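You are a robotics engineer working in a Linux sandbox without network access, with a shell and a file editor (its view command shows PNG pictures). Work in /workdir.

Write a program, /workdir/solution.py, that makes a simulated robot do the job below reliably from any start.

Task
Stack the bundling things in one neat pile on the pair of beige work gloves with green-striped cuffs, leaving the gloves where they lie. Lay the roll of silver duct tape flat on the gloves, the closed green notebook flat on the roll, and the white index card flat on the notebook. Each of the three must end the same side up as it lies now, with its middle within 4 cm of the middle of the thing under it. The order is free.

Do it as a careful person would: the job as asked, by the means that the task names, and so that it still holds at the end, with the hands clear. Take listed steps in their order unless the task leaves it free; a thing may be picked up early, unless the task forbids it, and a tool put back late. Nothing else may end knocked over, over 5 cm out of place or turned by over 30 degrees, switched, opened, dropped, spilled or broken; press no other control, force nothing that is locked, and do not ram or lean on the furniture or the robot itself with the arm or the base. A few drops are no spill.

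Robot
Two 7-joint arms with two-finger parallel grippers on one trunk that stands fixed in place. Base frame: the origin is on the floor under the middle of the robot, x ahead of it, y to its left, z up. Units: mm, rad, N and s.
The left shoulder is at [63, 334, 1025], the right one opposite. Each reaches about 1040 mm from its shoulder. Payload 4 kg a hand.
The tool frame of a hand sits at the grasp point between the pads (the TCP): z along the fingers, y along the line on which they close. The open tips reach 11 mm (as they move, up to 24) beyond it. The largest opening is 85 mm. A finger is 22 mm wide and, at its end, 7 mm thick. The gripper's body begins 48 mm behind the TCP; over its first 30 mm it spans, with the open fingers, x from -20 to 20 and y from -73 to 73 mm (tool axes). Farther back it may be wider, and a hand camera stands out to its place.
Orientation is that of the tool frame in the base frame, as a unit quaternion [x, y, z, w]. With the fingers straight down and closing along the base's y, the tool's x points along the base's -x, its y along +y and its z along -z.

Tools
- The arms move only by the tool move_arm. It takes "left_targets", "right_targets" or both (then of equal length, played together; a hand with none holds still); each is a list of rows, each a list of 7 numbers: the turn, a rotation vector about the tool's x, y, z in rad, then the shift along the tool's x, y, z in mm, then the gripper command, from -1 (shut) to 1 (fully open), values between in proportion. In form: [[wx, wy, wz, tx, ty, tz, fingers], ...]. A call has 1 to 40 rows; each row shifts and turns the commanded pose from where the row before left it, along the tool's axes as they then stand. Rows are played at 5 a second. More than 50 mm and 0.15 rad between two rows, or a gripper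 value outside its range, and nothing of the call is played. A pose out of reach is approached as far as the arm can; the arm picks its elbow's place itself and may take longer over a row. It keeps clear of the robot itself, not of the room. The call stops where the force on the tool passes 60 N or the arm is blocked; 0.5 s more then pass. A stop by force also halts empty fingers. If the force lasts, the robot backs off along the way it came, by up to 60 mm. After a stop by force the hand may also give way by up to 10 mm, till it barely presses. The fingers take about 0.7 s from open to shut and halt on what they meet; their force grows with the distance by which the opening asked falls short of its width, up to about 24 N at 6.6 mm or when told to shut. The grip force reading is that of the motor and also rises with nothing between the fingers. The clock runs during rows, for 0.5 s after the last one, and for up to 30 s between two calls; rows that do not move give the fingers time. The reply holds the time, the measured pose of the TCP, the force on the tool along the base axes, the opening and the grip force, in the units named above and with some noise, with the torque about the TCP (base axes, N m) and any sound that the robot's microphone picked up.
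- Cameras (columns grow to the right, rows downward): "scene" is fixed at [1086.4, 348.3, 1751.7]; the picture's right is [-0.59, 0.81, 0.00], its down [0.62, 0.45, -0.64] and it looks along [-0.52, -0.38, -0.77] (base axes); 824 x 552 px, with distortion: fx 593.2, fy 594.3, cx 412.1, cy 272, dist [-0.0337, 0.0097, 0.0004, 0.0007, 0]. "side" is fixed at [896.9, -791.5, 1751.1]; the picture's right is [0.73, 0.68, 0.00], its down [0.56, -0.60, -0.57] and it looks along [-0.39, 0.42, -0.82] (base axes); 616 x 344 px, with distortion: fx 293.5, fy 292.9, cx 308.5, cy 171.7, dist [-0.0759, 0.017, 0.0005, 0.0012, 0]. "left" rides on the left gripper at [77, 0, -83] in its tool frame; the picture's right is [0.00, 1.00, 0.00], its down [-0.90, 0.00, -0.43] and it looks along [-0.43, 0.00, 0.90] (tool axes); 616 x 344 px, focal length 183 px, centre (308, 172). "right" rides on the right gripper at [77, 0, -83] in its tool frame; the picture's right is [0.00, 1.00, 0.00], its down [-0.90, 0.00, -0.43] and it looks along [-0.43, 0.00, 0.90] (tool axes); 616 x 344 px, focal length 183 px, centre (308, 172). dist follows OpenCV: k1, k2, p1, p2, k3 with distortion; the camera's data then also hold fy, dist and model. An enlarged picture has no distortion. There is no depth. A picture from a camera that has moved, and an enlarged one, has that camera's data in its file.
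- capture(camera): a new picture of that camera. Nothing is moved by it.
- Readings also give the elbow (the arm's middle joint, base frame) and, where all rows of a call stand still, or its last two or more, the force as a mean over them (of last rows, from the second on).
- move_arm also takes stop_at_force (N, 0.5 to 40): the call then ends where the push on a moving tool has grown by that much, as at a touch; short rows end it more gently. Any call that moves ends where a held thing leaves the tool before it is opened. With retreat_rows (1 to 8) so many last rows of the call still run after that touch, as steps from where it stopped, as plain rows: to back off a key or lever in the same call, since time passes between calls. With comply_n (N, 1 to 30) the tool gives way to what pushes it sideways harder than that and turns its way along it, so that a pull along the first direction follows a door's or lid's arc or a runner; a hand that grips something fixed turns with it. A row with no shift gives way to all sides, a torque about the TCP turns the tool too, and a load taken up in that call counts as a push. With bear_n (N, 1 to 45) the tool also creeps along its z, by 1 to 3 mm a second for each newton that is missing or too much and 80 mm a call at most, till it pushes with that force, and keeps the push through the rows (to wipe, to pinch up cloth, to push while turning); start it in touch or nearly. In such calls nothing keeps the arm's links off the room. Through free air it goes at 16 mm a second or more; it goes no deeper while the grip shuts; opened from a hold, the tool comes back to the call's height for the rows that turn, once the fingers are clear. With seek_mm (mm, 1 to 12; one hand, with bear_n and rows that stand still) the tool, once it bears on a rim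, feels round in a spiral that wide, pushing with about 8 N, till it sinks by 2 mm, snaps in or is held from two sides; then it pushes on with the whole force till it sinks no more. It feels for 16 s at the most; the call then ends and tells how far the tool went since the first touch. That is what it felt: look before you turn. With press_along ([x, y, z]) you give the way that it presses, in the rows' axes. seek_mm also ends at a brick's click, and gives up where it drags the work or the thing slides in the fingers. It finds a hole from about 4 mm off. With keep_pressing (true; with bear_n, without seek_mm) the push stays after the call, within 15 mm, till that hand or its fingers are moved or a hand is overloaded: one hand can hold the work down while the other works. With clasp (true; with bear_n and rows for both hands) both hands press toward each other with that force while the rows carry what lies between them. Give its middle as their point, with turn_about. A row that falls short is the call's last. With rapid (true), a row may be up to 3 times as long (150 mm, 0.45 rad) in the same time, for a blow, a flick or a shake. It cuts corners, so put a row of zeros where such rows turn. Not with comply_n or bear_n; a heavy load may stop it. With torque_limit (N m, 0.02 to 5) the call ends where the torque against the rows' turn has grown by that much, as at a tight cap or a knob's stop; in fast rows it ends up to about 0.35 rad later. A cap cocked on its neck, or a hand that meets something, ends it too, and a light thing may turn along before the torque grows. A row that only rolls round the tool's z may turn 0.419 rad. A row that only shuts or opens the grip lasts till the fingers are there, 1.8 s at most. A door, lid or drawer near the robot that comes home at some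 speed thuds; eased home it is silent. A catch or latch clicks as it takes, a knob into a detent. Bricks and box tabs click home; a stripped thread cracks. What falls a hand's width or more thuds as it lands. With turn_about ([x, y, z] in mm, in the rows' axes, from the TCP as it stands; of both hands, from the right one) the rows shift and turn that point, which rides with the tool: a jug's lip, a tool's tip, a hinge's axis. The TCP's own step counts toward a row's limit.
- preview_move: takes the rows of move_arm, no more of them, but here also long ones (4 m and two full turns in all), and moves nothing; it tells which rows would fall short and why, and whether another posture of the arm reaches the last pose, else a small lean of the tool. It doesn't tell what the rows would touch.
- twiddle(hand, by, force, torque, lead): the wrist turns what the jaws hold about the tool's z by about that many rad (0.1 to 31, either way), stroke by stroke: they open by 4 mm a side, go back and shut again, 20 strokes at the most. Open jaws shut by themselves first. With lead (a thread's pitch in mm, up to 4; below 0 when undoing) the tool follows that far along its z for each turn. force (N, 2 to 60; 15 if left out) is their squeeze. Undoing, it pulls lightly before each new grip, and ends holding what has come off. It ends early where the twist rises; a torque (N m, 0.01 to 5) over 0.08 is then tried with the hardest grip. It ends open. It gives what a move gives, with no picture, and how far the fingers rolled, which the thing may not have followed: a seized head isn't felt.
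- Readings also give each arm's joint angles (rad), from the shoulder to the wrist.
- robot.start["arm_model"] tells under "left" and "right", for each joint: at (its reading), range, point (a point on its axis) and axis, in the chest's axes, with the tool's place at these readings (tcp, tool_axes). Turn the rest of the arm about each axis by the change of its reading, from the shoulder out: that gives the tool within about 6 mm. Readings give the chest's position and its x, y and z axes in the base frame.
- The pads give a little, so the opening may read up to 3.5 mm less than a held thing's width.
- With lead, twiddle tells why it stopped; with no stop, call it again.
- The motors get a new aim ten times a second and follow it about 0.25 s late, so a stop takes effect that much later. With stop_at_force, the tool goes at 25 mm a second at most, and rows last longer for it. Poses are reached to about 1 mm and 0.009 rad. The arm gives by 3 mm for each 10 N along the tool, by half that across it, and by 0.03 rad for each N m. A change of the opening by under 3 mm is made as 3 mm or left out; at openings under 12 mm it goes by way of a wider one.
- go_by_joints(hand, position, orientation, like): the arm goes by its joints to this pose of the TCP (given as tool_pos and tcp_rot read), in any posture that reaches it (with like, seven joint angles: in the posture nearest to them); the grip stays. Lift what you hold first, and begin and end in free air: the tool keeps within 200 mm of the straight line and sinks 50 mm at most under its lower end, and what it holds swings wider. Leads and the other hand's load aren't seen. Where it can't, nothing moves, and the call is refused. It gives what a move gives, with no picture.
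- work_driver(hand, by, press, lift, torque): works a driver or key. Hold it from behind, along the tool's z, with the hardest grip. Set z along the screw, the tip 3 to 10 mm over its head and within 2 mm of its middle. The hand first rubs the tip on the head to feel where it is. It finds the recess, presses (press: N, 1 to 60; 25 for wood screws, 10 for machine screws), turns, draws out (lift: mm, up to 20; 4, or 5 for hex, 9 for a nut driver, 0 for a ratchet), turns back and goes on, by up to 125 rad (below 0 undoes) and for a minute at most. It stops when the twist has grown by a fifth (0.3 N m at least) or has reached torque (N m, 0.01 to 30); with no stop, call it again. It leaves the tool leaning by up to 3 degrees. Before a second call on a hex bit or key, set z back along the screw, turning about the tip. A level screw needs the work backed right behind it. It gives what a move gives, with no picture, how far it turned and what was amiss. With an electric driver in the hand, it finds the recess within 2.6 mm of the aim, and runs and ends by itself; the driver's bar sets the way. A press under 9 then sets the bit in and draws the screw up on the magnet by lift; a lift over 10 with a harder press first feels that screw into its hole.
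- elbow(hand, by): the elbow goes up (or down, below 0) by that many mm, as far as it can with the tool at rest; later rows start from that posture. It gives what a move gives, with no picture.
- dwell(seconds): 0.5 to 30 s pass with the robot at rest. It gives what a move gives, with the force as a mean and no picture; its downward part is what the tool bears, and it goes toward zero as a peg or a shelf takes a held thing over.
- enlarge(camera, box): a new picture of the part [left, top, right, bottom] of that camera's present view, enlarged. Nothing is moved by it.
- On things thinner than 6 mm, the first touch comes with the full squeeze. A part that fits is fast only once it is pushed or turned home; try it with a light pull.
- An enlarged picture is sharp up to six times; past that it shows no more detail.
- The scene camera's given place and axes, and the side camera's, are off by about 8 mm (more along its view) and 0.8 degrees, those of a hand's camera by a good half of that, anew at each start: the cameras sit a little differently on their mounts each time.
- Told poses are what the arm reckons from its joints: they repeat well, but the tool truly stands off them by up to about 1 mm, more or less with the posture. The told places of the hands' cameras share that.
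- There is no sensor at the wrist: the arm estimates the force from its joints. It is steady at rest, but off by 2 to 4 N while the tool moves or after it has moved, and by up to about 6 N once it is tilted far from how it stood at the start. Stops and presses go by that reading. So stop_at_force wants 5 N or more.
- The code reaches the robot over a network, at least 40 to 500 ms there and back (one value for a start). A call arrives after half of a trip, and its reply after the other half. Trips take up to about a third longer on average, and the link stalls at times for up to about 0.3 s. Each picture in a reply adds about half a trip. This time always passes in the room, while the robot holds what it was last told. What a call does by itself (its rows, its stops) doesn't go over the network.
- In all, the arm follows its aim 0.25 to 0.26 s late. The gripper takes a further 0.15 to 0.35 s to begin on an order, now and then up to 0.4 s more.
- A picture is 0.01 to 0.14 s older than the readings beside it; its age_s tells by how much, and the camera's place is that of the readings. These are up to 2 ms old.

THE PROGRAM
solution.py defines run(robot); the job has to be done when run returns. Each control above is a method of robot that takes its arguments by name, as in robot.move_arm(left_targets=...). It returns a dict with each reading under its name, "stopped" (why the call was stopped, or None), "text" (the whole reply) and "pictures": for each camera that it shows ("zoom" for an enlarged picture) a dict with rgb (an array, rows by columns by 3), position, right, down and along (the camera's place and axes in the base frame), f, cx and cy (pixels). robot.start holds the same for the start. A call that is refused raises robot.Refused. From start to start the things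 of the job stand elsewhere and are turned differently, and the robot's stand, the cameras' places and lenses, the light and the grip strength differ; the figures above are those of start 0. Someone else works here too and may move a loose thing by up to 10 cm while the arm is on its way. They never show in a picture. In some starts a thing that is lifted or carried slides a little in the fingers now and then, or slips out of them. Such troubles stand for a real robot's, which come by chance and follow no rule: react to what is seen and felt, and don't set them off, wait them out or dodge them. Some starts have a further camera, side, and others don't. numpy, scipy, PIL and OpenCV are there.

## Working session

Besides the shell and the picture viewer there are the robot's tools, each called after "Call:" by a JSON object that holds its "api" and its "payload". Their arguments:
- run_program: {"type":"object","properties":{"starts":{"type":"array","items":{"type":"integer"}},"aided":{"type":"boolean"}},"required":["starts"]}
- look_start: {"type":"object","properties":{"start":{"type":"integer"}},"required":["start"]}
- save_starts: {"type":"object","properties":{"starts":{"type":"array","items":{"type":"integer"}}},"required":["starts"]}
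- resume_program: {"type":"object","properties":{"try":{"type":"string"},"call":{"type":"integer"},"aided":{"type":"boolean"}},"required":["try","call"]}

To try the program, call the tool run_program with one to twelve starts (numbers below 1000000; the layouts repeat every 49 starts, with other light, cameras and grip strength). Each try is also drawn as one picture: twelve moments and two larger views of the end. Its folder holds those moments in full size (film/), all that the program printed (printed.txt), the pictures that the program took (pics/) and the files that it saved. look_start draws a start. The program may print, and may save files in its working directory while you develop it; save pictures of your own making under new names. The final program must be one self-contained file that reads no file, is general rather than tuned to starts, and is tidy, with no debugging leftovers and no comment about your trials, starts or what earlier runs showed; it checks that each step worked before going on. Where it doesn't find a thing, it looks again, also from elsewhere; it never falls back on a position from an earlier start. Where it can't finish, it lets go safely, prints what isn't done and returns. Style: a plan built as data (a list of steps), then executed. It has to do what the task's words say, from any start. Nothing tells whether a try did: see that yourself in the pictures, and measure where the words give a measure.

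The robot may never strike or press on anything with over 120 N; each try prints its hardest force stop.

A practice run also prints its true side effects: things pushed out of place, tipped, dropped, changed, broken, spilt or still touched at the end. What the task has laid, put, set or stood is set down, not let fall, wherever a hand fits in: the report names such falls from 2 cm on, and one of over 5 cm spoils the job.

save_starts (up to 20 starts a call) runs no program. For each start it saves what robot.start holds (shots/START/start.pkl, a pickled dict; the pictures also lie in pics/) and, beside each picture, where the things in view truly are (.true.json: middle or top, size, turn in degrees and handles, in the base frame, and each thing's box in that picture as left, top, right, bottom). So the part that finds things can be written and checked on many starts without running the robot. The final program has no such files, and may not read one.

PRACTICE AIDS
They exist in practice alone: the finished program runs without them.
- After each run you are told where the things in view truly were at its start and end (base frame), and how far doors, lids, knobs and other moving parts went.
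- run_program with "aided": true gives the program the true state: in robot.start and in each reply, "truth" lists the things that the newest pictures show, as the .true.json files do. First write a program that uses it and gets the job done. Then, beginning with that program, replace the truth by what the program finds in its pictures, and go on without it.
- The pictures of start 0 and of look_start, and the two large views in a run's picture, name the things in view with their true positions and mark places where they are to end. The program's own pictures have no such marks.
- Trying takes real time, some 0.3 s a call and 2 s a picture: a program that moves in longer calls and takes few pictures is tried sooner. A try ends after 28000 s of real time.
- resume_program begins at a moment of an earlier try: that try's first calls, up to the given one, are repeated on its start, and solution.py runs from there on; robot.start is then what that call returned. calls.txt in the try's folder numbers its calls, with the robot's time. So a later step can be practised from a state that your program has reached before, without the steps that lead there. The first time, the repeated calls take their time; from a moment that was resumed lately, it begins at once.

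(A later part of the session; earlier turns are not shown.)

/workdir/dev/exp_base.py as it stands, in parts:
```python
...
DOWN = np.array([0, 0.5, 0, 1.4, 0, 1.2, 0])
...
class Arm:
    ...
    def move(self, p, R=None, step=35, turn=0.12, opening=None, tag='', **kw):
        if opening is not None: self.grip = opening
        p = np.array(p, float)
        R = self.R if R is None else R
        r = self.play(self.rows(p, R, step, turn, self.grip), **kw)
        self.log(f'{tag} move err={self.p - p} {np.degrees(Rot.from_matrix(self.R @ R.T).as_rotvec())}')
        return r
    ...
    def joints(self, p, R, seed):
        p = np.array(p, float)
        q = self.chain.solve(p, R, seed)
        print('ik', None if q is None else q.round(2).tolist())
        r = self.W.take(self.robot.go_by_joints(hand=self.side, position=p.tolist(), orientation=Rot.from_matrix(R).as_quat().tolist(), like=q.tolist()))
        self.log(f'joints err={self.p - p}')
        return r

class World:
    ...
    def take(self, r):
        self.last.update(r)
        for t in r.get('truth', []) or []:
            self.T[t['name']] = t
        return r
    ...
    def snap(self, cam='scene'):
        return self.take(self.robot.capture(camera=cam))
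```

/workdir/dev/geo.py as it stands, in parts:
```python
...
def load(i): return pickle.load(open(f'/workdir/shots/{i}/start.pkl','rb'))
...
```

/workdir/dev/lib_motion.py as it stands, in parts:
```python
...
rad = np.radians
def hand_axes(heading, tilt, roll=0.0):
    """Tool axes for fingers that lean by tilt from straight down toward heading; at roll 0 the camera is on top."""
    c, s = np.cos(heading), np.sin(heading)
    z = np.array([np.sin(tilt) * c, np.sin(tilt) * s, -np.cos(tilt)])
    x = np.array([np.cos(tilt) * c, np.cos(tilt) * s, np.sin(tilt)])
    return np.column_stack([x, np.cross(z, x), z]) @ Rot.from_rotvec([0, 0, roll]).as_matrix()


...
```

Call:
{"api": "run_program", "payload": {"starts": [4,35], "aided": true}}

```text
start 4: the program ran to its end; ended at 65 s after 35 calls; force stops 0; side effects: none; picture: runs/006_start4/film.png
truly, at the start (base frame, mm): duct tape middle [674.0, -366.0, 744.0], turned -8.0 degrees; work gloves middle [624.0, 4.0, 733.0], turned -51.0 degrees; notebook middle [582.0, -597.0, 726.0], turned 85.0 degrees; bundle card middle [865.0, 287.0, 721.0], turned -116.0 degrees
truly, at the end (base frame, mm): duct tape middle [674.0, -366.0, 744.0], turned -8.0 degrees; work gloves middle [624.0, 4.0, 733.0], turned -51.0 degrees; notebook middle [582.0, -597.0, 726.0], turned 85.0 degrees; bundle card middle [865.0, 287.0, 721.0], turned -116.0 degrees; red carton top front flap middle [894.0, 450.0, 920.0], turned to -52.1 degrees (shut 90.0, open 0.0)
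truly, parts that move: red carton top front flap turns from 90 (shut) to 0 (open) degrees: -52.1 at the start, -52.1 to -52.1 on the way, -52.1 at the end; small carton top front flap turns from 90 (shut) to 0 (open) degrees: 48 at the start, 48 to 48 on the way, 48 at the end; small carton tape length turns from 0 (shut) to 165 (open) degrees: -90.1 at the start, -90.1 to -90.1 on the way, -90.1 at the end; green-marked carton top front flap turns from 90 (shut) to 0 (open) degrees: -1 at the start, -1 to -1 on the way, -1 at the end; foil-lined carton top front flap turns from 90 (shut) to 0 (open) degrees: -35 at the start, -35 to -35 on the way, -35 at the end; green-marked carton tape length turns from 0 (shut) to 165 (open) degrees: -90.2 at the start, -90.2 to -90.2 on the way, -90.2 at the end; red carton tape length turns from 0 (shut) to 165 (open) degrees: -0.1 at the start, -0.1 to -0.1 on the way, -0.1 at the end; red carton top right flap turns from 90 (shut) to 0 (open) degrees: 50.2 at the start, 50.2 to 50.2 on the way, 50.2 at the end
 p=[ 584.6 -366.5  959.1] z=[ 50.    0.  -86.6] F=[-1.9, 0.2, -0.5] M=[-0.1, -0.5, -0.27] open=85.3 gf=0.1 q=[-0.66, 0.41, -0.75, 1.92, 0.65, 0.44, -0.5] stop=None
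[245, 92, 369, 212] 2.87 times; it has an f, cx and cy of its own (344, 616, 3)
[34.4]  move err=[ 0.2  0.3 -0.1] [ 0.3 -0.   0.2] right p=[ 492.2 -596.7  959.9] z=[ 50.    0.6 -86.6] F=[0.9, -0.7, 0.7] M=[0.14, -0.11, -0.01] open=85.3 gf=0.1 q=[-1.53, 0.61, -1.14, 1.88, 0.5, 0.56, 0.23] stop=None
[215, 67, 400, 243] 1.95 times; it has an f, cx and cy of its own (344, 616, 3)
[39.1]  move err=[ 1.9  0.2 -2.7] [-0.3  0.1 -0.2] right p=[535.9   4.2 957.3] z=[ 49.9  -0.6 -86.7] F=[-1.0, -0.9, 1.5] M=[0.08, -0.38, -0.23] open=85.3 gf=0.1 q=[0.44, 0.57, -0.57, 1.63, 0.95, 0.9, -1.46] stop=None
[212, 64, 402, 245] 1.90 times; it has an f, cx and cy of its own (344, 616, 3)
[43.1]  move err=[-0.4 -0.7  0.1] [ 0.3 -0.   0.1] right p=[ 539.6 -380.7 1050.1] z=[ 50.    0.6 -86.6] F=[0.5, 0.7, 2.9] M=[-0.12, 0.02, -0.38] open=85.3 gf=0.0 q=[-0.92, 0.17, -0.87, 1.86, 0.13, 0.64, 0.01] stop=None
[46.7]  move err=[ 0.1  0.1 -0.4] [ 0.  -0.2 -0. ] left p=[600.1 280.1 929.6] z=[ 18.2 -38.2 -90.6] F=[0.9, 0.8, 1.2] M=[-0.04, 0.16, -0.14] open=85.3 gf=0.0 q=[-0.38, 0.6, -0.37, 1.57, -0.27, 0.86, 1.38] stop=None
[51.4]  move err=[-0.5 -1.   0.6] [ 0.1  0.  -0.1] left p=[599.5 439.  930.6] z=[ 17.9  38.4 -90.6] F=[2.2, -0.4, 0.4] M=[0.08, 0.21, 0.05] open=85.3 gf=0.0 q=[0.54, 0.67, 0.86, 1.62, -0.17, 0.8, -0.89] stop=None
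[54.8]  move err=[0.1 0.4 0.6] [-0.2  0.2  0.2] left p=[520.1 360.4 900.6] z=[ 70.4  -0.  -71. ] F=[2.1, -0.7, 1.3] M=[0.01, 0.31, 0.0] open=85.3 gf=0.1 q=[0.13, 0.36, 0.32, 2.48, 0.44, -0.51, -0.34] stop=None
[57.4]  move err=[-0.2  0.1 -0.5] [ 0.1  0.3 -0.1] left p=[739.8 287.1 959.5] z=[ 49.5   0.1 -86.9] F=[0.2, 0.0, 1.1] M=[0.03, 0.04, -0.09] open=85.3 gf=0.1 q=[-0.12, 0.66, -0.36, 1.39, 0.46, 0.64, -0.4] stop=None
[250, 80, 366, 191] 3.10 times; it has an f, cx and cy of its own (344, 616, 3)
[60.9]  move err=[ 0.7 -0.8 -0.7] [-0.  -0.4  0.1] left p=[534.7   3.2 959.3] z=[ 50.6   0.1 -86.3] F=[3.1, -0.3, 1.3] M=[0.12, 0.34, -0.1] open=85.3 gf=0.0 q=[0.71, 0.48, -0.12, 1.67, 0.68, 0.72, -1.27] stop=None
[212, 66, 402, 246] 1.91 times; it has an f, cx and cy of its own (344, 616, 3)
[64.7]  move err=[0.3 1.7 0.1] [-0.4 -0.1 -0.1] left p=[ 540.3  381.7 1050.1] z=[ 50.2  -0.8 -86.5] F=[1.8, -0.3, 1.3] M=[0.07, 0.33, -0.06] open=85.3 gf=0.0 q=[-0.29, 0.1, -0.14, 1.88, -0.12, 0.65, 0.24] stop=None

start 35: the program ran to its end; ended at 58 s after 35 calls; force stops 0; side effects: none; picture: runs/006_start35/film.png
truly, at the start (base frame, mm): duct tape middle [786.0, -308.0, 744.0], turned 119.0 degrees; work gloves middle [570.0, -210.0, 733.0], turned 69.0 degrees; notebook middle [631.0, -573.0, 726.0], turned -60.0 degrees; bundle card middle [812.0, 144.0, 721.0], turned -138.0 degrees; ball of twine middle [890.0, -630.0, 755.0], turned -90.0 degrees; small carton top front flap middle [993.0, -381.0, 875.0], turned to 48.0 degrees (shut 90.0, open 0.0)
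truly, at the end (base frame, mm): duct tape middle [786.0, -308.0, 744.0], turned 119.0 degrees; work gloves middle [570.0, -210.0, 733.0], turned 69.0 degrees; notebook middle [631.0, -573.0, 726.0], turned -60.0 degrees; bundle card middle [812.0, 144.0, 721.0], turned -138.0 degrees; red carton top front flap middle [894.0, 400.0, 920.0], turned to -52.1 degrees (shut 90.0, open 0.0)
truly, parts that move: small carton top front flap turns from 90 (shut) to 0 (open) degrees: 48 at the start, 48 to 48 on the way, 48 at the end; red carton top front flap turns from 90 (shut) to 0 (open) degrees: -52.1 at the start, -52.1 to -52.1 on the way, -52.1 at the end; small carton tape length turns from 0 (shut) to 165 (open) degrees: -90.1 at the start, -90.1 to -90.1 on the way, -90.1 at the end; plain carton top front flap turns from 90 (shut) to 0 (open) degrees: 2 at the start, 2 to 2 on the way, 2 at the end; small carton top left flap turns from 90 (shut) to 0 (open) degrees: -12 at the start, -12 to -12 on the way, -12 at the end; small carton bottom front flap turns from 90 (shut) to 0 (open) degrees: 89.9 at the start, 89.9 to 89.9 on the way, 89.9 at the end; small carton far side panel turns from 0 (shut) to 88 (open) degrees: 0 at the start, 0 to 0 on the way, 0 at the end; plain carton top right flap turns from 90 (shut) to 0 (open) degrees: 1.1 at the start, 1.1 to 1.1 on the way, 1.1 at the end
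6.4 -308.2  958.7] z=[ 50.    0.7 -86.6] F=[0.3, -0.6, 1.1] M=[0.14, 0.08, -0.02] open=85.2 gf=0.1 q=[-0.19, 0.56, -0.35, 1.57, 0.42, 0.55, -0.37] stop=None
[246, 92, 370, 212] 2.87 times; it has an f, cx and cy of its own (344, 616, 3)
[31.2]  move err=[-1.1 -0.6  1.7] [-0.2 -0.1 -0.1] right p=[ 539.9 -573.6  961.7] z=[ 50.2  -0.4 -86.5] F=[-2.3, 0.1, 1.0] M=[0.06, -0.19, 0.05] open=85.2 gf=0.0 q=[-1.21, 0.5, -0.82, 1.82, 0.2, 0.5, 0.39] stop=None
[215, 68, 398, 243] 1.97 times; it has an f, cx and cy of its own (344, 616, 3)
[34.6]  move err=[0.7 1.3 0.7] [-0.1  0.1 -0.4] right p=[ 480.7 -208.7  960.7] z=[ 49.9  -0.5 -86.7] F=[0.2, -1.1, 0.8] M=[0.15, 0.03, 0.03] open=85.2 gf=0.1 q=[0.08, 0.17, -0.39, 2.15, 0.71, 0.45, -1.04] stop=None
[214, 65, 402, 245] 1.91 times; it has an f, cx and cy of its own (344, 616, 3)
[37.1]  move err=[ 1.4 -0.9 -0.3] [ 0.2 -0.   0.3] right p=[ 541.4 -380.9 1049.7] z=[ 50.    0.5 -86.6] F=[-0.8, -2.0, -0.1] M=[0.17, -0.14, 0.12] open=85.2 gf=0.1 q=[-0.94, 0.18, -0.9, 1.86, 0.16, 0.65, -0.01] stop=None
[40.2]  move err=[-1.3 -0.6 -1.2] [ 0.2  0.2 -0.2] left p=[598.7 279.4 928.8] z=[ 17.4 -38.  -90.8] F=[-1.0, -0.9, -0.7] M=[0.07, -0.12, -0.05] open=85.2 gf=0.0 q=[-0.38, 0.6, -0.38, 1.57, -0.26, 0.87, 1.37] stop=None
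[44.6]  move err=[0.7 0.1 0.5] [-0.2 -0.2  0.3] left p=[600.7 440.1 930.5] z=[ 18.1  38.  -90.7] F=[0.2, -0.5, -0.5] M=[-0.1, 0.21, -0.05] open=85.2 gf=0.0 q=[0.53, 0.66, 0.85, 1.62, -0.17, 0.8, -0.9] stop=None
[47.6]  move err=[-1.1  0.7  0.1] [ 0.1  0.4 -0.5] left p=[518.9 360.7 900.1] z=[ 70.2  -0.5 -71.3] F=[-1.4, -0.6, -2.2] M=[0.17, -0.4, 0.06] open=85.2 gf=0.1 q=[0.13, 0.36, 0.33, 2.48, 0.46, -0.51, -0.35] stop=None
[50.7]  move err=[0.8 1.5 2.2] [ 0.1 -0.3  0.3] left p=[722.8 145.5 962.2] z=[ 50.4   0.3 -86.4] F=[0.7, 1.1, 0.3] M=[-0.16, 0.27, -0.24] open=85.2 gf=0.0 q=[0.42, 0.65, 0.12, 1.36, 0.16, 0.65, -0.45] stop=None
[251, 99, 367, 211] 3.07 times; it has an f, cx and cy of its own (344, 616, 3)
[54.2]  move err=[-1.4  0.8  0.4] [-0.3  0.1 -0.3] left p=[ 478.6 -209.2  960.4] z=[ 49.9  -0.7 -86.7] F=[-0.6, -0.9, 0.1] M=[-0.01, -0.14, 0.09] open=85.2 gf=0.0 q=[1.25, 0.8, 0.3, 1.09, 0.28, 1.03, -1.18] stop=None
[213, 64, 402, 244] 1.91 times; it has an f, cx and cy of its own (344, 616, 3)
[58.3]  move err=[-1.6  1.2  1. ] [ 0.1 -0.1  0. ] left p=[ 538.4  381.2 1051. ] z=[ 50.2   0.2 -86.5] F=[-0.7, 0.6, -1.0] M=[-0.1, -0.18, -0.35] open=85.2 gf=0.1 q=[0.26, 0.09, 0.46, 1.9, -0.21, 0.65, 0.32] stop=None
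```

```bash
cd /workdir; ls runs/006*; grep -v "move err" runs/006_start4/printed.txt | cut -c1-300; df -h . | tail -1
```

```text
runs/006_start35:
calls.txt
data.pkl
film
film.png
pics
printed.txt
solution.py

runs/006_start4:
calls.txt
data.pkl
film
film.png
pics
printed.txt
solution.py
ik [-0.16, 0.1, -0.0, 1.88, -0.13, 0.65, 0.24]
[9.1] joints err=[ 0.1 -0.5  0.1] right p=[ 540.1 -380.5 1050.1] z=[ 49.9   0.1 -86.7] F=[-1.4, -1.0, 1.4] M=[0.02, -0.47, -0.31] open=85.3 gf=0.1 q=[-0.09, 0.1, 0.07, 1.88, -0.14, 0.65, 0.25] stop=None
ik [-0.16, 0.1, -0.0, 1.88, -0.13, 0.65, 0.24]
[16.3] joints err=[ 0.1 -0.1 -0.4] left p=[ 540.1  379.9 1049.6] z=[ 49.9  -0.1 -86.7] F=[1.6, -0.9, 0.9] M=[0.19, 0.2, -0.03] open=85.3 gf=0.1 q=[-0.1, 0.1, 0.07, 1.88, -0.14, 0.65, 0.26] stop=None
[245, 92, 369, 212] 2.87 times; it has an f, cx and cy of its own (344, 616, 3)
[215, 67, 400, 243] 1.95 times; it has an f, cx and cy of its own (344, 616, 3)
[212, 64, 402, 245] 1.90 times; it has an f, cx and cy of its own (344, 616, 3)
[250, 80, 366, 191] 3.10 times; it has an f, cx and cy of its own (344, 616, 3)
[212, 66, 402, 246] 1.91 times; it has an f, cx and cy of its own (344, 616, 3)
/dev/vda        252G  1.7G   80G   3% /
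```

```bash
cd /workdir; cat > dev/v1.py <<'E'
import pickle,sys,cv2,numpy as np
D=pickle.load(open(sys.argv[1],'rb'))
ims=[]
for tag,k,p,T in D:
    im=p['rgb'][:,:,::-1].copy(); cv2.putText(im,tag,(5,20),0,.6,(0,255,255),2); ims.append(im)
    if tag.startswith('zoomd') or tag=='fullright': print(tag,{a:b for a,b in p.items() if a!='rgb'})
while len(ims)%4: ims.append(ims[0]*0)
S=np.vstack([np.hstack(ims[i:i+4]) for i in range(0,len(ims),4)])
cv2.imwrite('dev/o.png',cv2.resize(S,None,fx=.8,fy=.8,interpolation=cv2.INTER_AREA))
E
python3 dev/v1.py runs/006_start4/data.pkl
```

```text
fullright {'position': array([ 565. , -380.8, 1161.6]), 'right': array([-0.0044, -1.    , -0.0023]), 'down': array([-0.9971,  0.0046, -0.0764]), 'along': array([ 0.0764,  0.002 , -0.9971]), 'f': 182.6, 'cx': 308.0, 'cy': 172.0, 'age_s': 0.034}
zoomduct tape {'position': array([ 609.2, -366.3, 1070.8]), 'right': array([ 4.e-04, -1.e+00,  8.e-04]), 'down': array([-9.969e-01, -3.000e-04, -7.860e-02]), 'along': array([ 7.860e-02, -8.000e-04, -9.969e-01]), 'f': 523.5, 'cx': 310.9, 'cy': 229.3, 'age_s': 0.052}
```

View /workdir/dev/o.png

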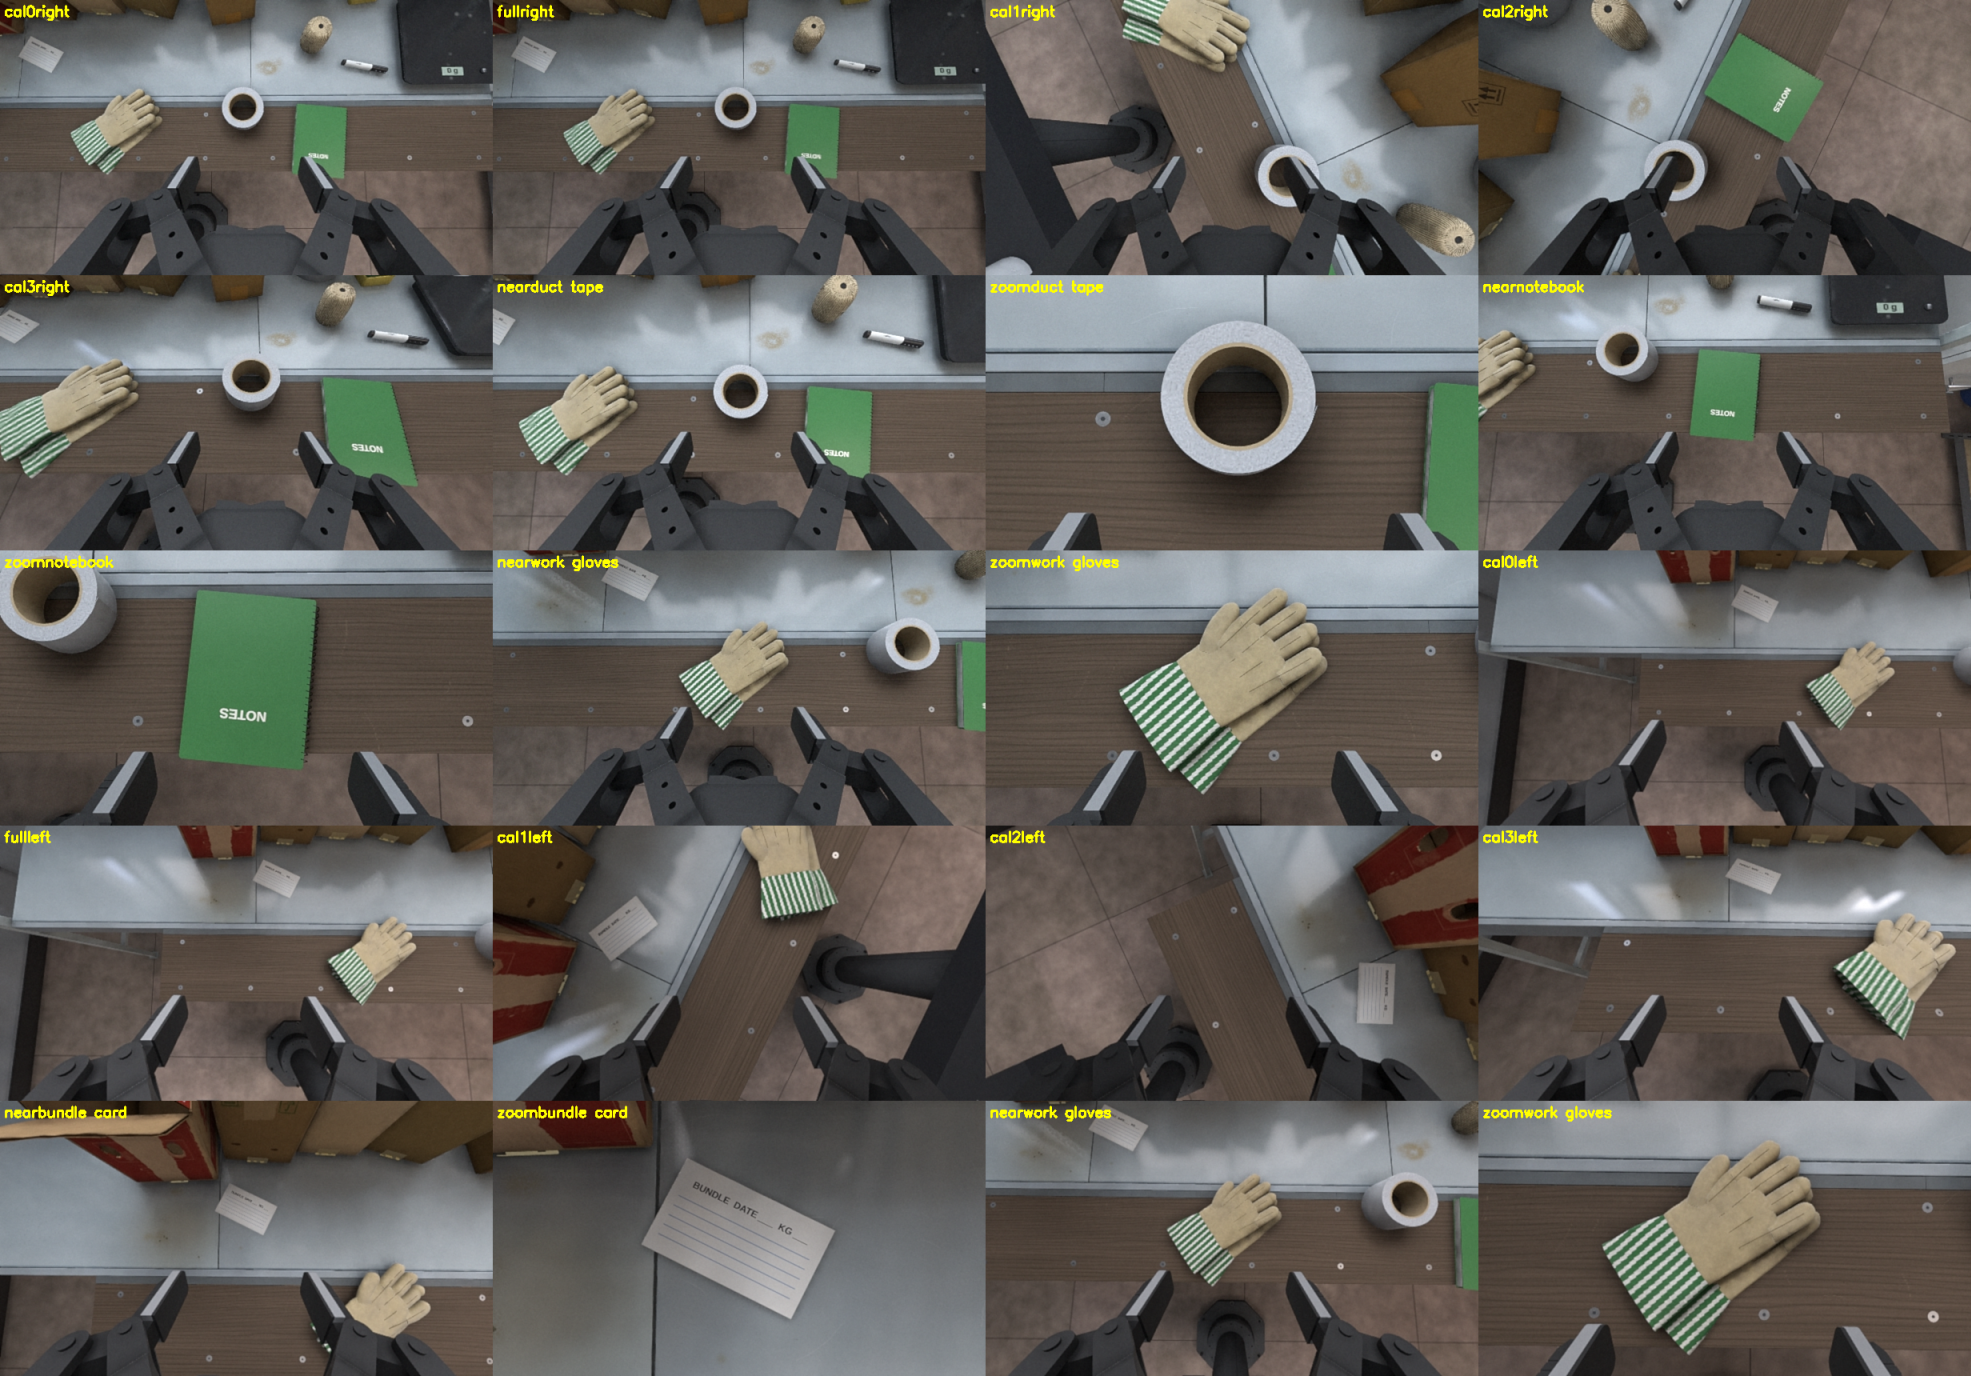

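```bash
cd /workdir; cat > dev/e4.py <<'E'

def run(robot):
    import pickle, builtins
    Arm.log = lambda *a: None
    W = World(robot); R, L = W.R, W.L
    data = []
    def keep(tag, r):
        for k, p in r['pictures'].items():
            data.append((tag, k, p, dict(W.T)))
    def zoom(arm, pic, c, half):
        d = np.array([[c[0] + a, c[1] + b, c[2]] for a in (-half, half) for b in (-half, half)]) - pic['position']
        z = d @ pic['along']; u = pic['cx'] + pic['f'] * (d @ pic['right']) / z; v = pic['cy'] + pic['f'] * (d @ pic['down']) / z
        box = [int(max(0, u.min())), int(max(0, v.min())), int(min(616, u.max())), int(min(344, v.max()))]
        return W.take(robot.enlarge(camera=arm.side, box=box))
    def pose(cam, h, t):
        A = hand_axes(h, t)
        return np.array(cam, float) - A @ [77, 0, -83], A
    for arm in (R, L):
        arm.joints(*pose([560, -380 * arm.s, 1200], 0, rad(20)), DOWN)
    for arm in (R, L):
        s = arm.s
        keep('cal0' + arm.side, W.snap(arm.side))
        for k, (p, h, t) in enumerate([([660, -260, 1100], 70, 8), ([700, -440, 1050], 0, 8), ([660, -380, 1100], -70, 8)]):
            arm.move(*pose(np.array(p) * [1, s, 1], rad(h * s), rad(t)), step=45, turn=0.14)
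            keep(f'cal{k + 1}' + arm.side, W.snap(arm.side))
        for n in (['notebook', 'duct tape', 'work gloves'] if s > 0 else ['bundle card', 'work gloves']):
            c = W.c(n)
            d = c - arm.chain.shoulder; h = np.clip(np.arctan2(d[1], d[0]), -.6, .6)
            back = max(20, np.hypot(*d[:2]) - 700, c[0] - 780)
            al = np.arctan2(back, 330)
            arm.move(*pose(c + [-back * np.cos(h), -back * np.sin(h), 330], h, al + rad(8)), step=45, turn=0.14)
            r = W.snap(arm.side); keep('near' + n, r)
            keep('zoom' + n, zoom(arm, r['pictures'][arm.side], W.c(n), 160 if n in ('notebook', 'work gloves') else 110))
        arm.move(*pose([560, -380 * arm.s, 1200], 0, rad(20)), step=45, turn=0.14)
    pickle.dump(data, open('data.pkl', 'wb'))
E
sed -i "s/^        print('ik'.*$//" dev/exp_base.py
cat dev/lib_motion.py dev/exp_base.py dev/e4.py > solution.py
```

```text
(no output)
```

Call:
{"api": "run_program", "payload": {"starts": [1,3,8,15,22,26,28,31,34,37], "aided": true}}

```text
start 1: the program ran to its end; ended at 50 s after 33 calls; force stops 0; side effects: none; picture: runs/007_start1/film.png
truly, at the start (base frame, mm): duct tape middle [896.0, -181.0, 744.0], turned -177.0 degrees; work gloves middle [786.0, -2.0, 733.0], turned 164.0 degrees; notebook middle [592.0, -263.0, 726.0], turned -47.0 degrees; bundle card middle [758.0, 186.0, 721.0], turned -164.0 degrees; red carton top front flap middle [894.0, 400.0, 920.0], turned to -52.1 degrees (shut 90.0, open 0.0)
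truly, at the end (base frame, mm): duct tape middle [896.0, -181.0, 744.0], turned -177.0 degrees; work gloves middle [786.0, -2.0, 733.0], turned 164.0 degrees; notebook middle [592.0, -263.0, 726.0], turned -47.0 degrees; bundle card middle [758.0, 186.0, 721.0], turned -164.0 degrees; red carton top front flap middle [894.0, 400.0, 920.0], turned to -52.1 degrees (shut 90.0, open 0.0)
truly, parts that move: red carton top front flap turns from 90 (shut) to 0 (open) degrees: -52.1 at the start, -52.1 to -52.1 on the way, -52.1 at the end; small carton top front flap turns from 90 (shut) to 0 (open) degrees: 48 at the start, 48 to 48 on the way, 48 at the end; plain carton top front flap turns from 90 (shut) to 0 (open) degrees: 2 at the start, 2 to 2 on the way, 2 at the end; small carton top left flap turns from 90 (shut) to 0 (open) degrees: -12 at the start, -12 to -12 on the way, -12 at the end; small carton tape length turns from 0 (shut) to 165 (open) degrees: -90.1 at the start, -90.1 to -90.1 on the way, -90.1 at the end; plain carton top right flap turns from 90 (shut) to 0 (open) degrees: 1.1 at the start, 1.1 to 1.1 on the way, 1.1 at the end; foil-lined carton top front flap turns from 90 (shut) to 0 (open) degrees: -35 at the start, -35 to -35 on the way, -35 at the end; plain carton tape length turns from 0 (shut) to 165 (open) degrees: -90.2 at the start, -90.2 to -90.2 on the way, -90.2 at the end

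start 3: the program ran to its end; ended at 64 s after 33 calls; force stops 0; side effects: none; picture: runs/007_start3/film.png
truly, at the start (base frame, mm): duct tape middle [680.0, -282.0, 744.0], turned -11.0 degrees; work gloves middle [571.0, -53.0, 733.0], turned 91.0 degrees; notebook middle [619.0, -570.0, 726.0], turned 44.0 degrees; bundle card middle [763.0, 278.0, 721.0], turned 101.0 degrees
truly, at the end (base frame, mm): duct tape middle [680.0, -282.0, 744.0], turned -11.0 degrees; work gloves middle [571.0, -53.0, 733.0], turned 91.0 degrees; notebook middle [619.0, -570.0, 726.0], turned 44.0 degrees; bundle card middle [763.0, 278.0, 721.0], turned 101.0 degrees; red carton top front flap middle [894.0, 400.0, 920.0], turned to -52.1 degrees (shut 90.0, open 0.0)
truly, parts that move: red carton top front flap turns from 90 (shut) to 0 (open) degrees: -52.1 at the start, -52.1 to -52.1 on the way, -52.1 at the end; small carton top front flap turns from 90 (shut) to 0 (open) degrees: 48 at the start, 48 to 48 on the way, 48 at the end; plain carton top front flap turns from 90 (shut) to 0 (open) degrees: 2 at the start, 2 to 2 on the way, 2 at the end; small carton top left flap turns from 90 (shut) to 0 (open) degrees: -12 at the start, -12 to -12 on the way, -12 at the end; small carton tape length turns from 0 (shut) to 165 (open) degrees: -90.1 at the start, -90.1 to -90.1 on the way, -90.1 at the end; small carton bottom front flap turns from 90 (shut) to 0 (open) degrees: 89.9 at the start, 89.9 to 89.9 on the way, 89.9 at the end; green-marked carton top front flap turns from 90 (shut) to 0 (open) degrees: -1 at the start, -1 to -1 on the way, -1 at the end; red carton top right flap turns from 90 (shut) to 0 (open) degrees: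 50.2 at the start, 50.2 to 50.2 on the way, 50.2 at the end

start 8: the program ran to its end; ended at 50 s after 33 calls; force stops 0; side effects: none; picture: runs/007_start8/film.png
truly, at the start (base frame, mm): duct tape middle [778.0, -307.0, 744.0], turned 146.0 degrees; work gloves middle [763.0, 67.0, 733.0], turned 132.0 degrees; notebook middle [566.0, -255.0, 726.0], turned -91.0 degrees; bundle card middle [875.0, 314.0, 721.0], turned 112.0 degrees
truly, at the end (base frame, mm): duct tape middle [778.0, -307.0, 744.0], turned 146.0 degrees; work gloves middle [763.0, 67.0, 733.0], turned 132.0 degrees; notebook middle [566.0, -255.0, 726.0], turned -91.0 degrees; bundle card middle [875.0, 314.0, 721.0], turned 112.0 degrees; red carton top front flap middle [894.0, 500.0, 920.0], turned to -52.1 degrees (shut 90.0, open 0.0)
truly, parts that move: red carton top front flap turns from 90 (shut) to 0 (open) degrees: -52.1 at the start, -52.1 to -52.1 on the way, -52.1 at the end; small carton top front flap turns from 90 (shut) to 0 (open) degrees: 48 at the start, 48 to 48 on the way, 48 at the end; small carton tape length turns from 0 (shut) to 165 (open) degrees: -90.1 at the start, -90.1 to -90.1 on the way, -90.1 at the end; small carton top left flap turns from 90 (shut) to 0 (open) degrees: -12 at the start, -12 to -12 on the way, -12 at the end; small carton top right flap turns from 90 (shut) to 0 (open) degrees: -20 at the start, -20 to -20 on the way, -20 at the end; small carton far side panel turns from 0 (shut) to 88 (open) degrees: 0 at the start, 0 to 0 on the way, 0 at the end; plain carton top front flap turns from 90 (shut) to 0 (open) degrees: 2 at the start, 2 to 2 on the way, 2 at the end; small carton side panel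 turns from 0 (shut) to 88 (open) degrees: -0 at the start, -0 to -0 on the way, -0 at the end

start 15: the program ran to its end; ended at 53 s after 33 calls; force stops 0; side effects: none; picture: runs/007_start15/film.png
truly, at the start (base frame, mm): duct tape middle [860.0, -424.0, 744.0], turned 151.0 degrees; work gloves middle [765.0, -143.0, 733.0], turned 164.0 degrees; notebook middle [625.0, -451.0, 726.0], turned 62.0 degrees; bundle card middle [690.0, 444.0, 721.0], turned -90.0 degrees
truly, at the end (base frame, mm): duct tape middle [860.0, -424.0, 744.0], turned 151.0 degrees; work gloves middle [765.0, -143.0, 733.0], turned 164.0 degrees; notebook middle [625.0, -451.0, 726.0], turned 62.0 degrees; bundle card middle [690.0, 444.0, 721.0], turned -90.0 degrees
truly, parts that move: small carton top front flap turns from 90 (shut) to 0 (open) degrees: 48 at the start, 48 to 48 on the way, 48 at the end; small carton tape length turns from 0 (shut) to 165 (open) degrees: -90.1 at the start, -90.1 to -90.1 on the way, -90.1 at the end; small carton top left flap turns from 90 (shut) to 0 (open) degrees: -12 at the start, -12 to -12 on the way, -12 at the end; small carton bottom front flap turns from 90 (shut) to 0 (open) degrees: 89.9 at the start, 89.9 to 89.9 on the way, 89.9 at the end; small carton top right flap turns from 90 (shut) to 0 (open) degrees: -20 at the start, -20 to -20 on the way, -20 at the end; small carton far side panel turns from 0 (shut) to 88 (open) degrees: 0 at the start, 0 to 0 on the way, 0 at the end; plain carton top front flap turns from 90 (shut) to 0 (open) degrees: 2 at the start, 2 to 2 on the way, 2 at the end; small carton side panel turns from 0 (shut) to 88 (open) degrees: -0 at the start, -0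 to -0 on the way, -0 at the end

start 22: the program ran to its end; ended at 61 s after 33 calls; force stops 0; side effects: none; picture: runs/007_start22/film.png
truly, at the start (base frame, mm): duct tape middle [797.0, -201.0, 744.0], turned 18.0 degrees; work gloves middle [834.0, 20.0, 733.0], turned -166.0 degrees; notebook middle [593.0, -487.0, 726.0], turned 177.0 degrees; bundle card middle [763.0, 412.0, 721.0], turned 23.0 degrees
truly, at the end (base frame, mm): duct tape middle [797.0, -201.0, 744.0], turned 18.0 degrees; work gloves middle [834.0, 20.0, 733.0], turned -166.0 degrees; notebook middle [593.0, -487.0, 726.0], turned 177.0 degrees; bundle card middle [763.0, 412.0, 721.0], turned 23.0 degrees
truly, parts that move: small carton top front flap turns from 90 (shut) to 0 (open) degrees: 48 at the start, 48 to 48 on the way, 48 at the end; plain carton top front flap turns from 90 (shut) to 0 (open) degrees: 2 at the start, 2 to 2 on the way, 2 at the end; small carton top left flap turns from 90 (shut) to 0 (open) degrees: -12 at the start, -12 to -12 on the way, -12 at the end; small carton bottom front flap turns from 90 (shut) to 0 (open) degrees: 89.9 at the start, 89.9 to 89.9 on the way, 89.9 at the end; small carton far side panel turns from 0 (shut) to 88 (open) degrees: 0 at the start, 0 to 0 on the way, 0 at the end; foil-lined carton top front flap turns from 90 (shut) to 0 (open) degrees: -35 at the start, -35 to -35 on the way, -35 at the end; plain carton tape length turns from 0 (shut) to 165 (open) degrees: -90.2 at the start, -90.2 to -90.2 on the way, -90.2 at the end; red carton top front flap turns from 90 (shut) to 0 (open) degrees: -52.1 at the start, -52.1 to -52.1 on the way, -52.1 at the end

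start 26: the program ran to its end; ended at 48 s after 33 calls; force stops 0; side effects: none; picture: runs/007_start26/film.png
truly, at the start (base frame, mm): duct tape middle [825.0, -470.0, 744.0], turned 92.0 degrees; work gloves middle [864.0, -67.0, 733.0], turned -82.0 degrees; notebook middle [612.0, -558.0, 726.0], turned -155.0 degrees; bundle card middle [836.0, 555.0, 721.0], turned -100.0 degrees
truly, at the end (base frame, mm): duct tape middle [825.0, -470.0, 744.0], turned 92.0 degrees; work gloves middle [864.0, -67.0, 733.0], turned -82.0 degrees; notebook middle [612.0, -558.0, 726.0], turned -155.0 degrees; bundle card middle [836.0, 555.0, 721.0], turned -100.0 degrees
truly, parts that move: small carton top front flap turns from 90 (shut) to 0 (open) degrees: 48 at the start, 48 to 48 on the way, 48 at the end; small carton top right flap turns from 90 (shut) to 0 (open) degrees: -20 at the start, -20 to -20 on the way, -20 at the end; small carton bottom front flap turns from 90 (shut) to 0 (open) degrees: 89.9 at the start, 89.9 to 89.9 on the way, 89.9 at the end; small carton tape length turns from 0 (shut) to 165 (open) degrees: -90.1 at the start, -90.1 to -90.1 on the way, -90.1 at the end; plain carton top front flap turns from 90 (shut) to 0 (open) degrees: 2 at the start, 2 to 2 on the way, 2 at the end; foil-lined carton top front flap turns from 90 (shut) to 0 (open) degrees: -35 at the start, -35 to -35 on the way, -35 at the end; plain carton tape length turns from 0 (shut) to 165 (open) degrees: -90.2 at the start, -90.2 to -90.2 on the way, -90.2 at the end; small carton top left flap turns from 90 (shut) to 0 (open) degrees: -12 at the start, -12 to -12 on the way, -12 at the end

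start 28: the program ran to its end; ended at 54 s after 33 calls; force stops 0; side effects: none; picture: runs/007_start28/film.png
truly, at the start (base frame, mm): duct tape middle [846.0, -402.0, 744.0], turned -92.0 degrees; work gloves middle [866.0, 20.0, 733.0], turned -122.0 degrees; notebook middle [616.0, -590.0, 726.0], turned 142.0 degrees; bundle card middle [643.0, 287.0, 721.0], turned 104.0 degrees
truly, at the end (base frame, mm): duct tape middle [846.0, -402.0, 744.0], turned -92.0 degrees; work gloves middle [866.0, 20.0, 733.0], turned -122.0 degrees; notebook middle [616.0, -590.0, 726.0], turned 142.0 degrees; bundle card middle [643.0, 287.0, 721.0], turned 104.0 degrees
truly, parts that move: small carton top front flap turns from 90 (shut) to 0 (open) degrees: 48 at the start, 48 to 48 on the way, 48 at the end; small carton tape length turns from 0 (shut) to 165 (open) degrees: -90.1 at the start, -90.1 to -90.1 on the way, -90.1 at the end; small carton top left flap turns from 90 (shut) to 0 (open) degrees: -12 at the start, -12 to -12 on the way, -12 at the end; small carton top right flap turns from 90 (shut) to 0 (open) degrees: -20 at the start, -20 to -20 on the way, -20 at the end; small carton far side panel turns from 0 (shut) to 88 (open) degrees: 0 at the start, 0 to 0 on the way, 0 at the end; small carton side panel turns from 0 (shut) to 88 (open) degrees: -0 at the start, -0 to -0 on the way, -0 at the end; plain carton top front flap turns from 90 (shut) to 0 (open) degrees: 2 at the start, 2 to 2 on the way, 2 at the end; foil-lined carton top front flap turns from 90 (shut) to 0 (open) degrees: -35 at the start, -35 to -35 on the way, -35 at the end

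start 31: the program ran to its end; ended at 63 s after 33 calls; force stops 0; side effects: none; picture: runs/007_start31/film.png
truly, at the start (base frame, mm): duct tape middle [773.0, -374.0, 744.0], turned 18.0 degrees; work gloves middle [610.0, -122.0, 733.0], turned -163.0 degrees; notebook middle [560.0, -605.0, 726.0], turned 162.0 degrees; bundle card middle [753.0, 497.0, 721.0], turned -163.0 degrees
truly, at the end (base frame, mm): duct tape middle [773.0, -374.0, 744.0], turned 18.0 degrees; work gloves middle [610.0, -122.0, 733.0], turned -163.0 degrees; notebook middle [560.0, -605.0, 726.0], turned 162.0 degrees; bundle card middle [753.0, 497.0, 721.0], turned -163.0 degrees; red carton top front flap middle [894.0, 450.0, 920.0], turned to -52.1 degrees (shut 90.0, open 0.0)
truly, parts that move: red carton top front flap turns from 90 (shut) to 0 (open) degrees: -52.1 at the start, -52.1 to -52.1 on the way, -52.1 at the end; small carton top front flap turns from 90 (shut) to 0 (open) degrees: 48 at the start, 48 to 48 on the way, 48 at the end; small carton tape length turns from 0 (shut) to 165 (open) degrees: -90.1 at the start, -90.1 to -90.1 on the way, -90.1 at the end; small carton top left flap turns from 90 (shut) to 0 (open) degrees: -12 at the start, -12 to -12 on the way, -12 at the end; plain carton top front flap turns from 90 (shut) to 0 (open) degrees: 2 at the start, 2 to 2 on the way, 2 at the end; small carton bottom front flap turns from 90 (shut) to 0 (open) degrees: 89.9 at the start, 89.9 to 89.9 on the way, 89.9 at the end; small carton top right flap turns from 90 (shut) to 0 (open) degrees: -20 at the start, -20 to -20 on the way, -20 at the end; small carton far side panel turns from 0 (shut) to 88 (open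) degrees: 0 at the start, 0 to 0 on the way, 0 at the end

start 34: the program ran to its end; ended at 52 s after 33 calls; force stops 0; side effects: none; picture: runs/007_start34/film.png
truly, at the start (base frame, mm): duct tape middle [855.0, -243.0, 744.0], turned -128.0 degrees; work gloves middle [616.0, -267.0, 733.0], turned 177.0 degrees; notebook middle [575.0, -699.0, 726.0], turned 42.0 degrees; bundle card middle [548.0, 443.0, 721.0], turned 138.0 degrees
truly, at the end (base frame, mm): duct tape middle [855.0, -243.0, 744.0], turned -128.0 degrees; work gloves middle [616.0, -267.0, 733.0], turned 177.0 degrees; notebook middle [575.0, -699.0, 726.0], turned 42.0 degrees; bundle card middle [548.0, 443.0, 721.0], turned 138.0 degrees; red carton top front flap middle [894.0, 400.0, 920.0], turned to -52.1 degrees (shut 90.0, open 0.0)
truly, parts that move: red carton top front flap turns from 90 (shut) to 0 (open) degrees: -52.1 at the start, -52.1 to -52.1 on the way, -52.1 at the end; small carton top front flap turns from 90 (shut) to 0 (open) degrees: 48 at the start, 48 to 48 on the way, 48 at the end; plain carton top front flap turns from 90 (shut) to 0 (open) degrees: 2 at the start, 2 to 2 on the way, 2 at the end; small carton top left flap turns from 90 (shut) to 0 (open) degrees: -12 at the start, -12 to -12 on the way, -12 at the end; small carton tape length turns from 0 (shut) to 165 (open) degrees: -90.1 at the start, -90.1 to -90.1 on the way, -90.1 at the end; small carton bottom front flap turns from 90 (shut) to 0 (open) degrees: 89.9 at the start, 89.9 to 89.9 on the way, 89.9 at the end; plain carton top right flap turns from 90 (shut) to 0 (open) degrees: 1.1 at the start, 1.1 to 1.1 on the way, 1.1 at the end; small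 carton far side panel turns from 0 (shut) to 88 (open) degrees: 0 at the start, 0 to 0 on the way, 0 at the end

start 37: the program ran to its end; ended at 56 s after 33 calls; force stops 0; side effects: none; picture: runs/007_start37/film.png
truly, at the start (base frame, mm): duct tape middle [732.0, -202.0, 744.0], turned 173.0 degrees; work gloves middle [825.0, 191.0, 733.0], turned 164.0 degrees; notebook middle [609.0, -672.0, 726.0], turned -91.0 degrees; bundle card middle [815.0, 559.0, 721.0], turned -173.0 degrees
truly, at the end (base frame, mm): duct tape middle [732.0, -202.0, 744.0], turned 173.0 degrees; work gloves middle [825.0, 191.0, 733.0], turned 164.0 degrees; notebook middle [609.0, -672.0, 726.0], turned -91.0 degrees; bundle card middle [815.0, 559.0, 721.0], turned -173.0 degrees
truly, parts that move: small carton top front flap turns from 90 (shut) to 0 (open) degrees: 48 at the start, 48 to 48 on the way, 48 at the end; plain carton top front flap turns from 90 (shut) to 0 (open) degrees: 2 at the start, 2 to 2 on the way, 2 at the end; foil-lined carton top front flap turns from 90 (shut) to 0 (open) degrees: -35 at the start, -35 to -35 on the way, -35 at the end; green-marked carton top front flap turns from 90 (shut) to 0 (open) degrees: -1 at the start, -1 to -1 on the way, -1 at the end; red carton top front flap turns from 90 (shut) to 0 (open) degrees: -52.1 at the start, -52.1 to -52.1 on the way, -52.1 at the end; red carton tape length turns from 0 (shut) to 165 (open) degrees: -0.1 at the start, -0.1 to -0.1 on the way, -0.1 at the end; red carton bottom front flap turns from 90 (shut) to 0 (open) degrees: 89.9 at the start, 89.9 to 89.9 on the way, 89.9 at the end; red carton top left flap turns from 90 (shut) to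 0 (open) degrees: 27 at the start, 27 to 27 on the way, 27 at the end
```

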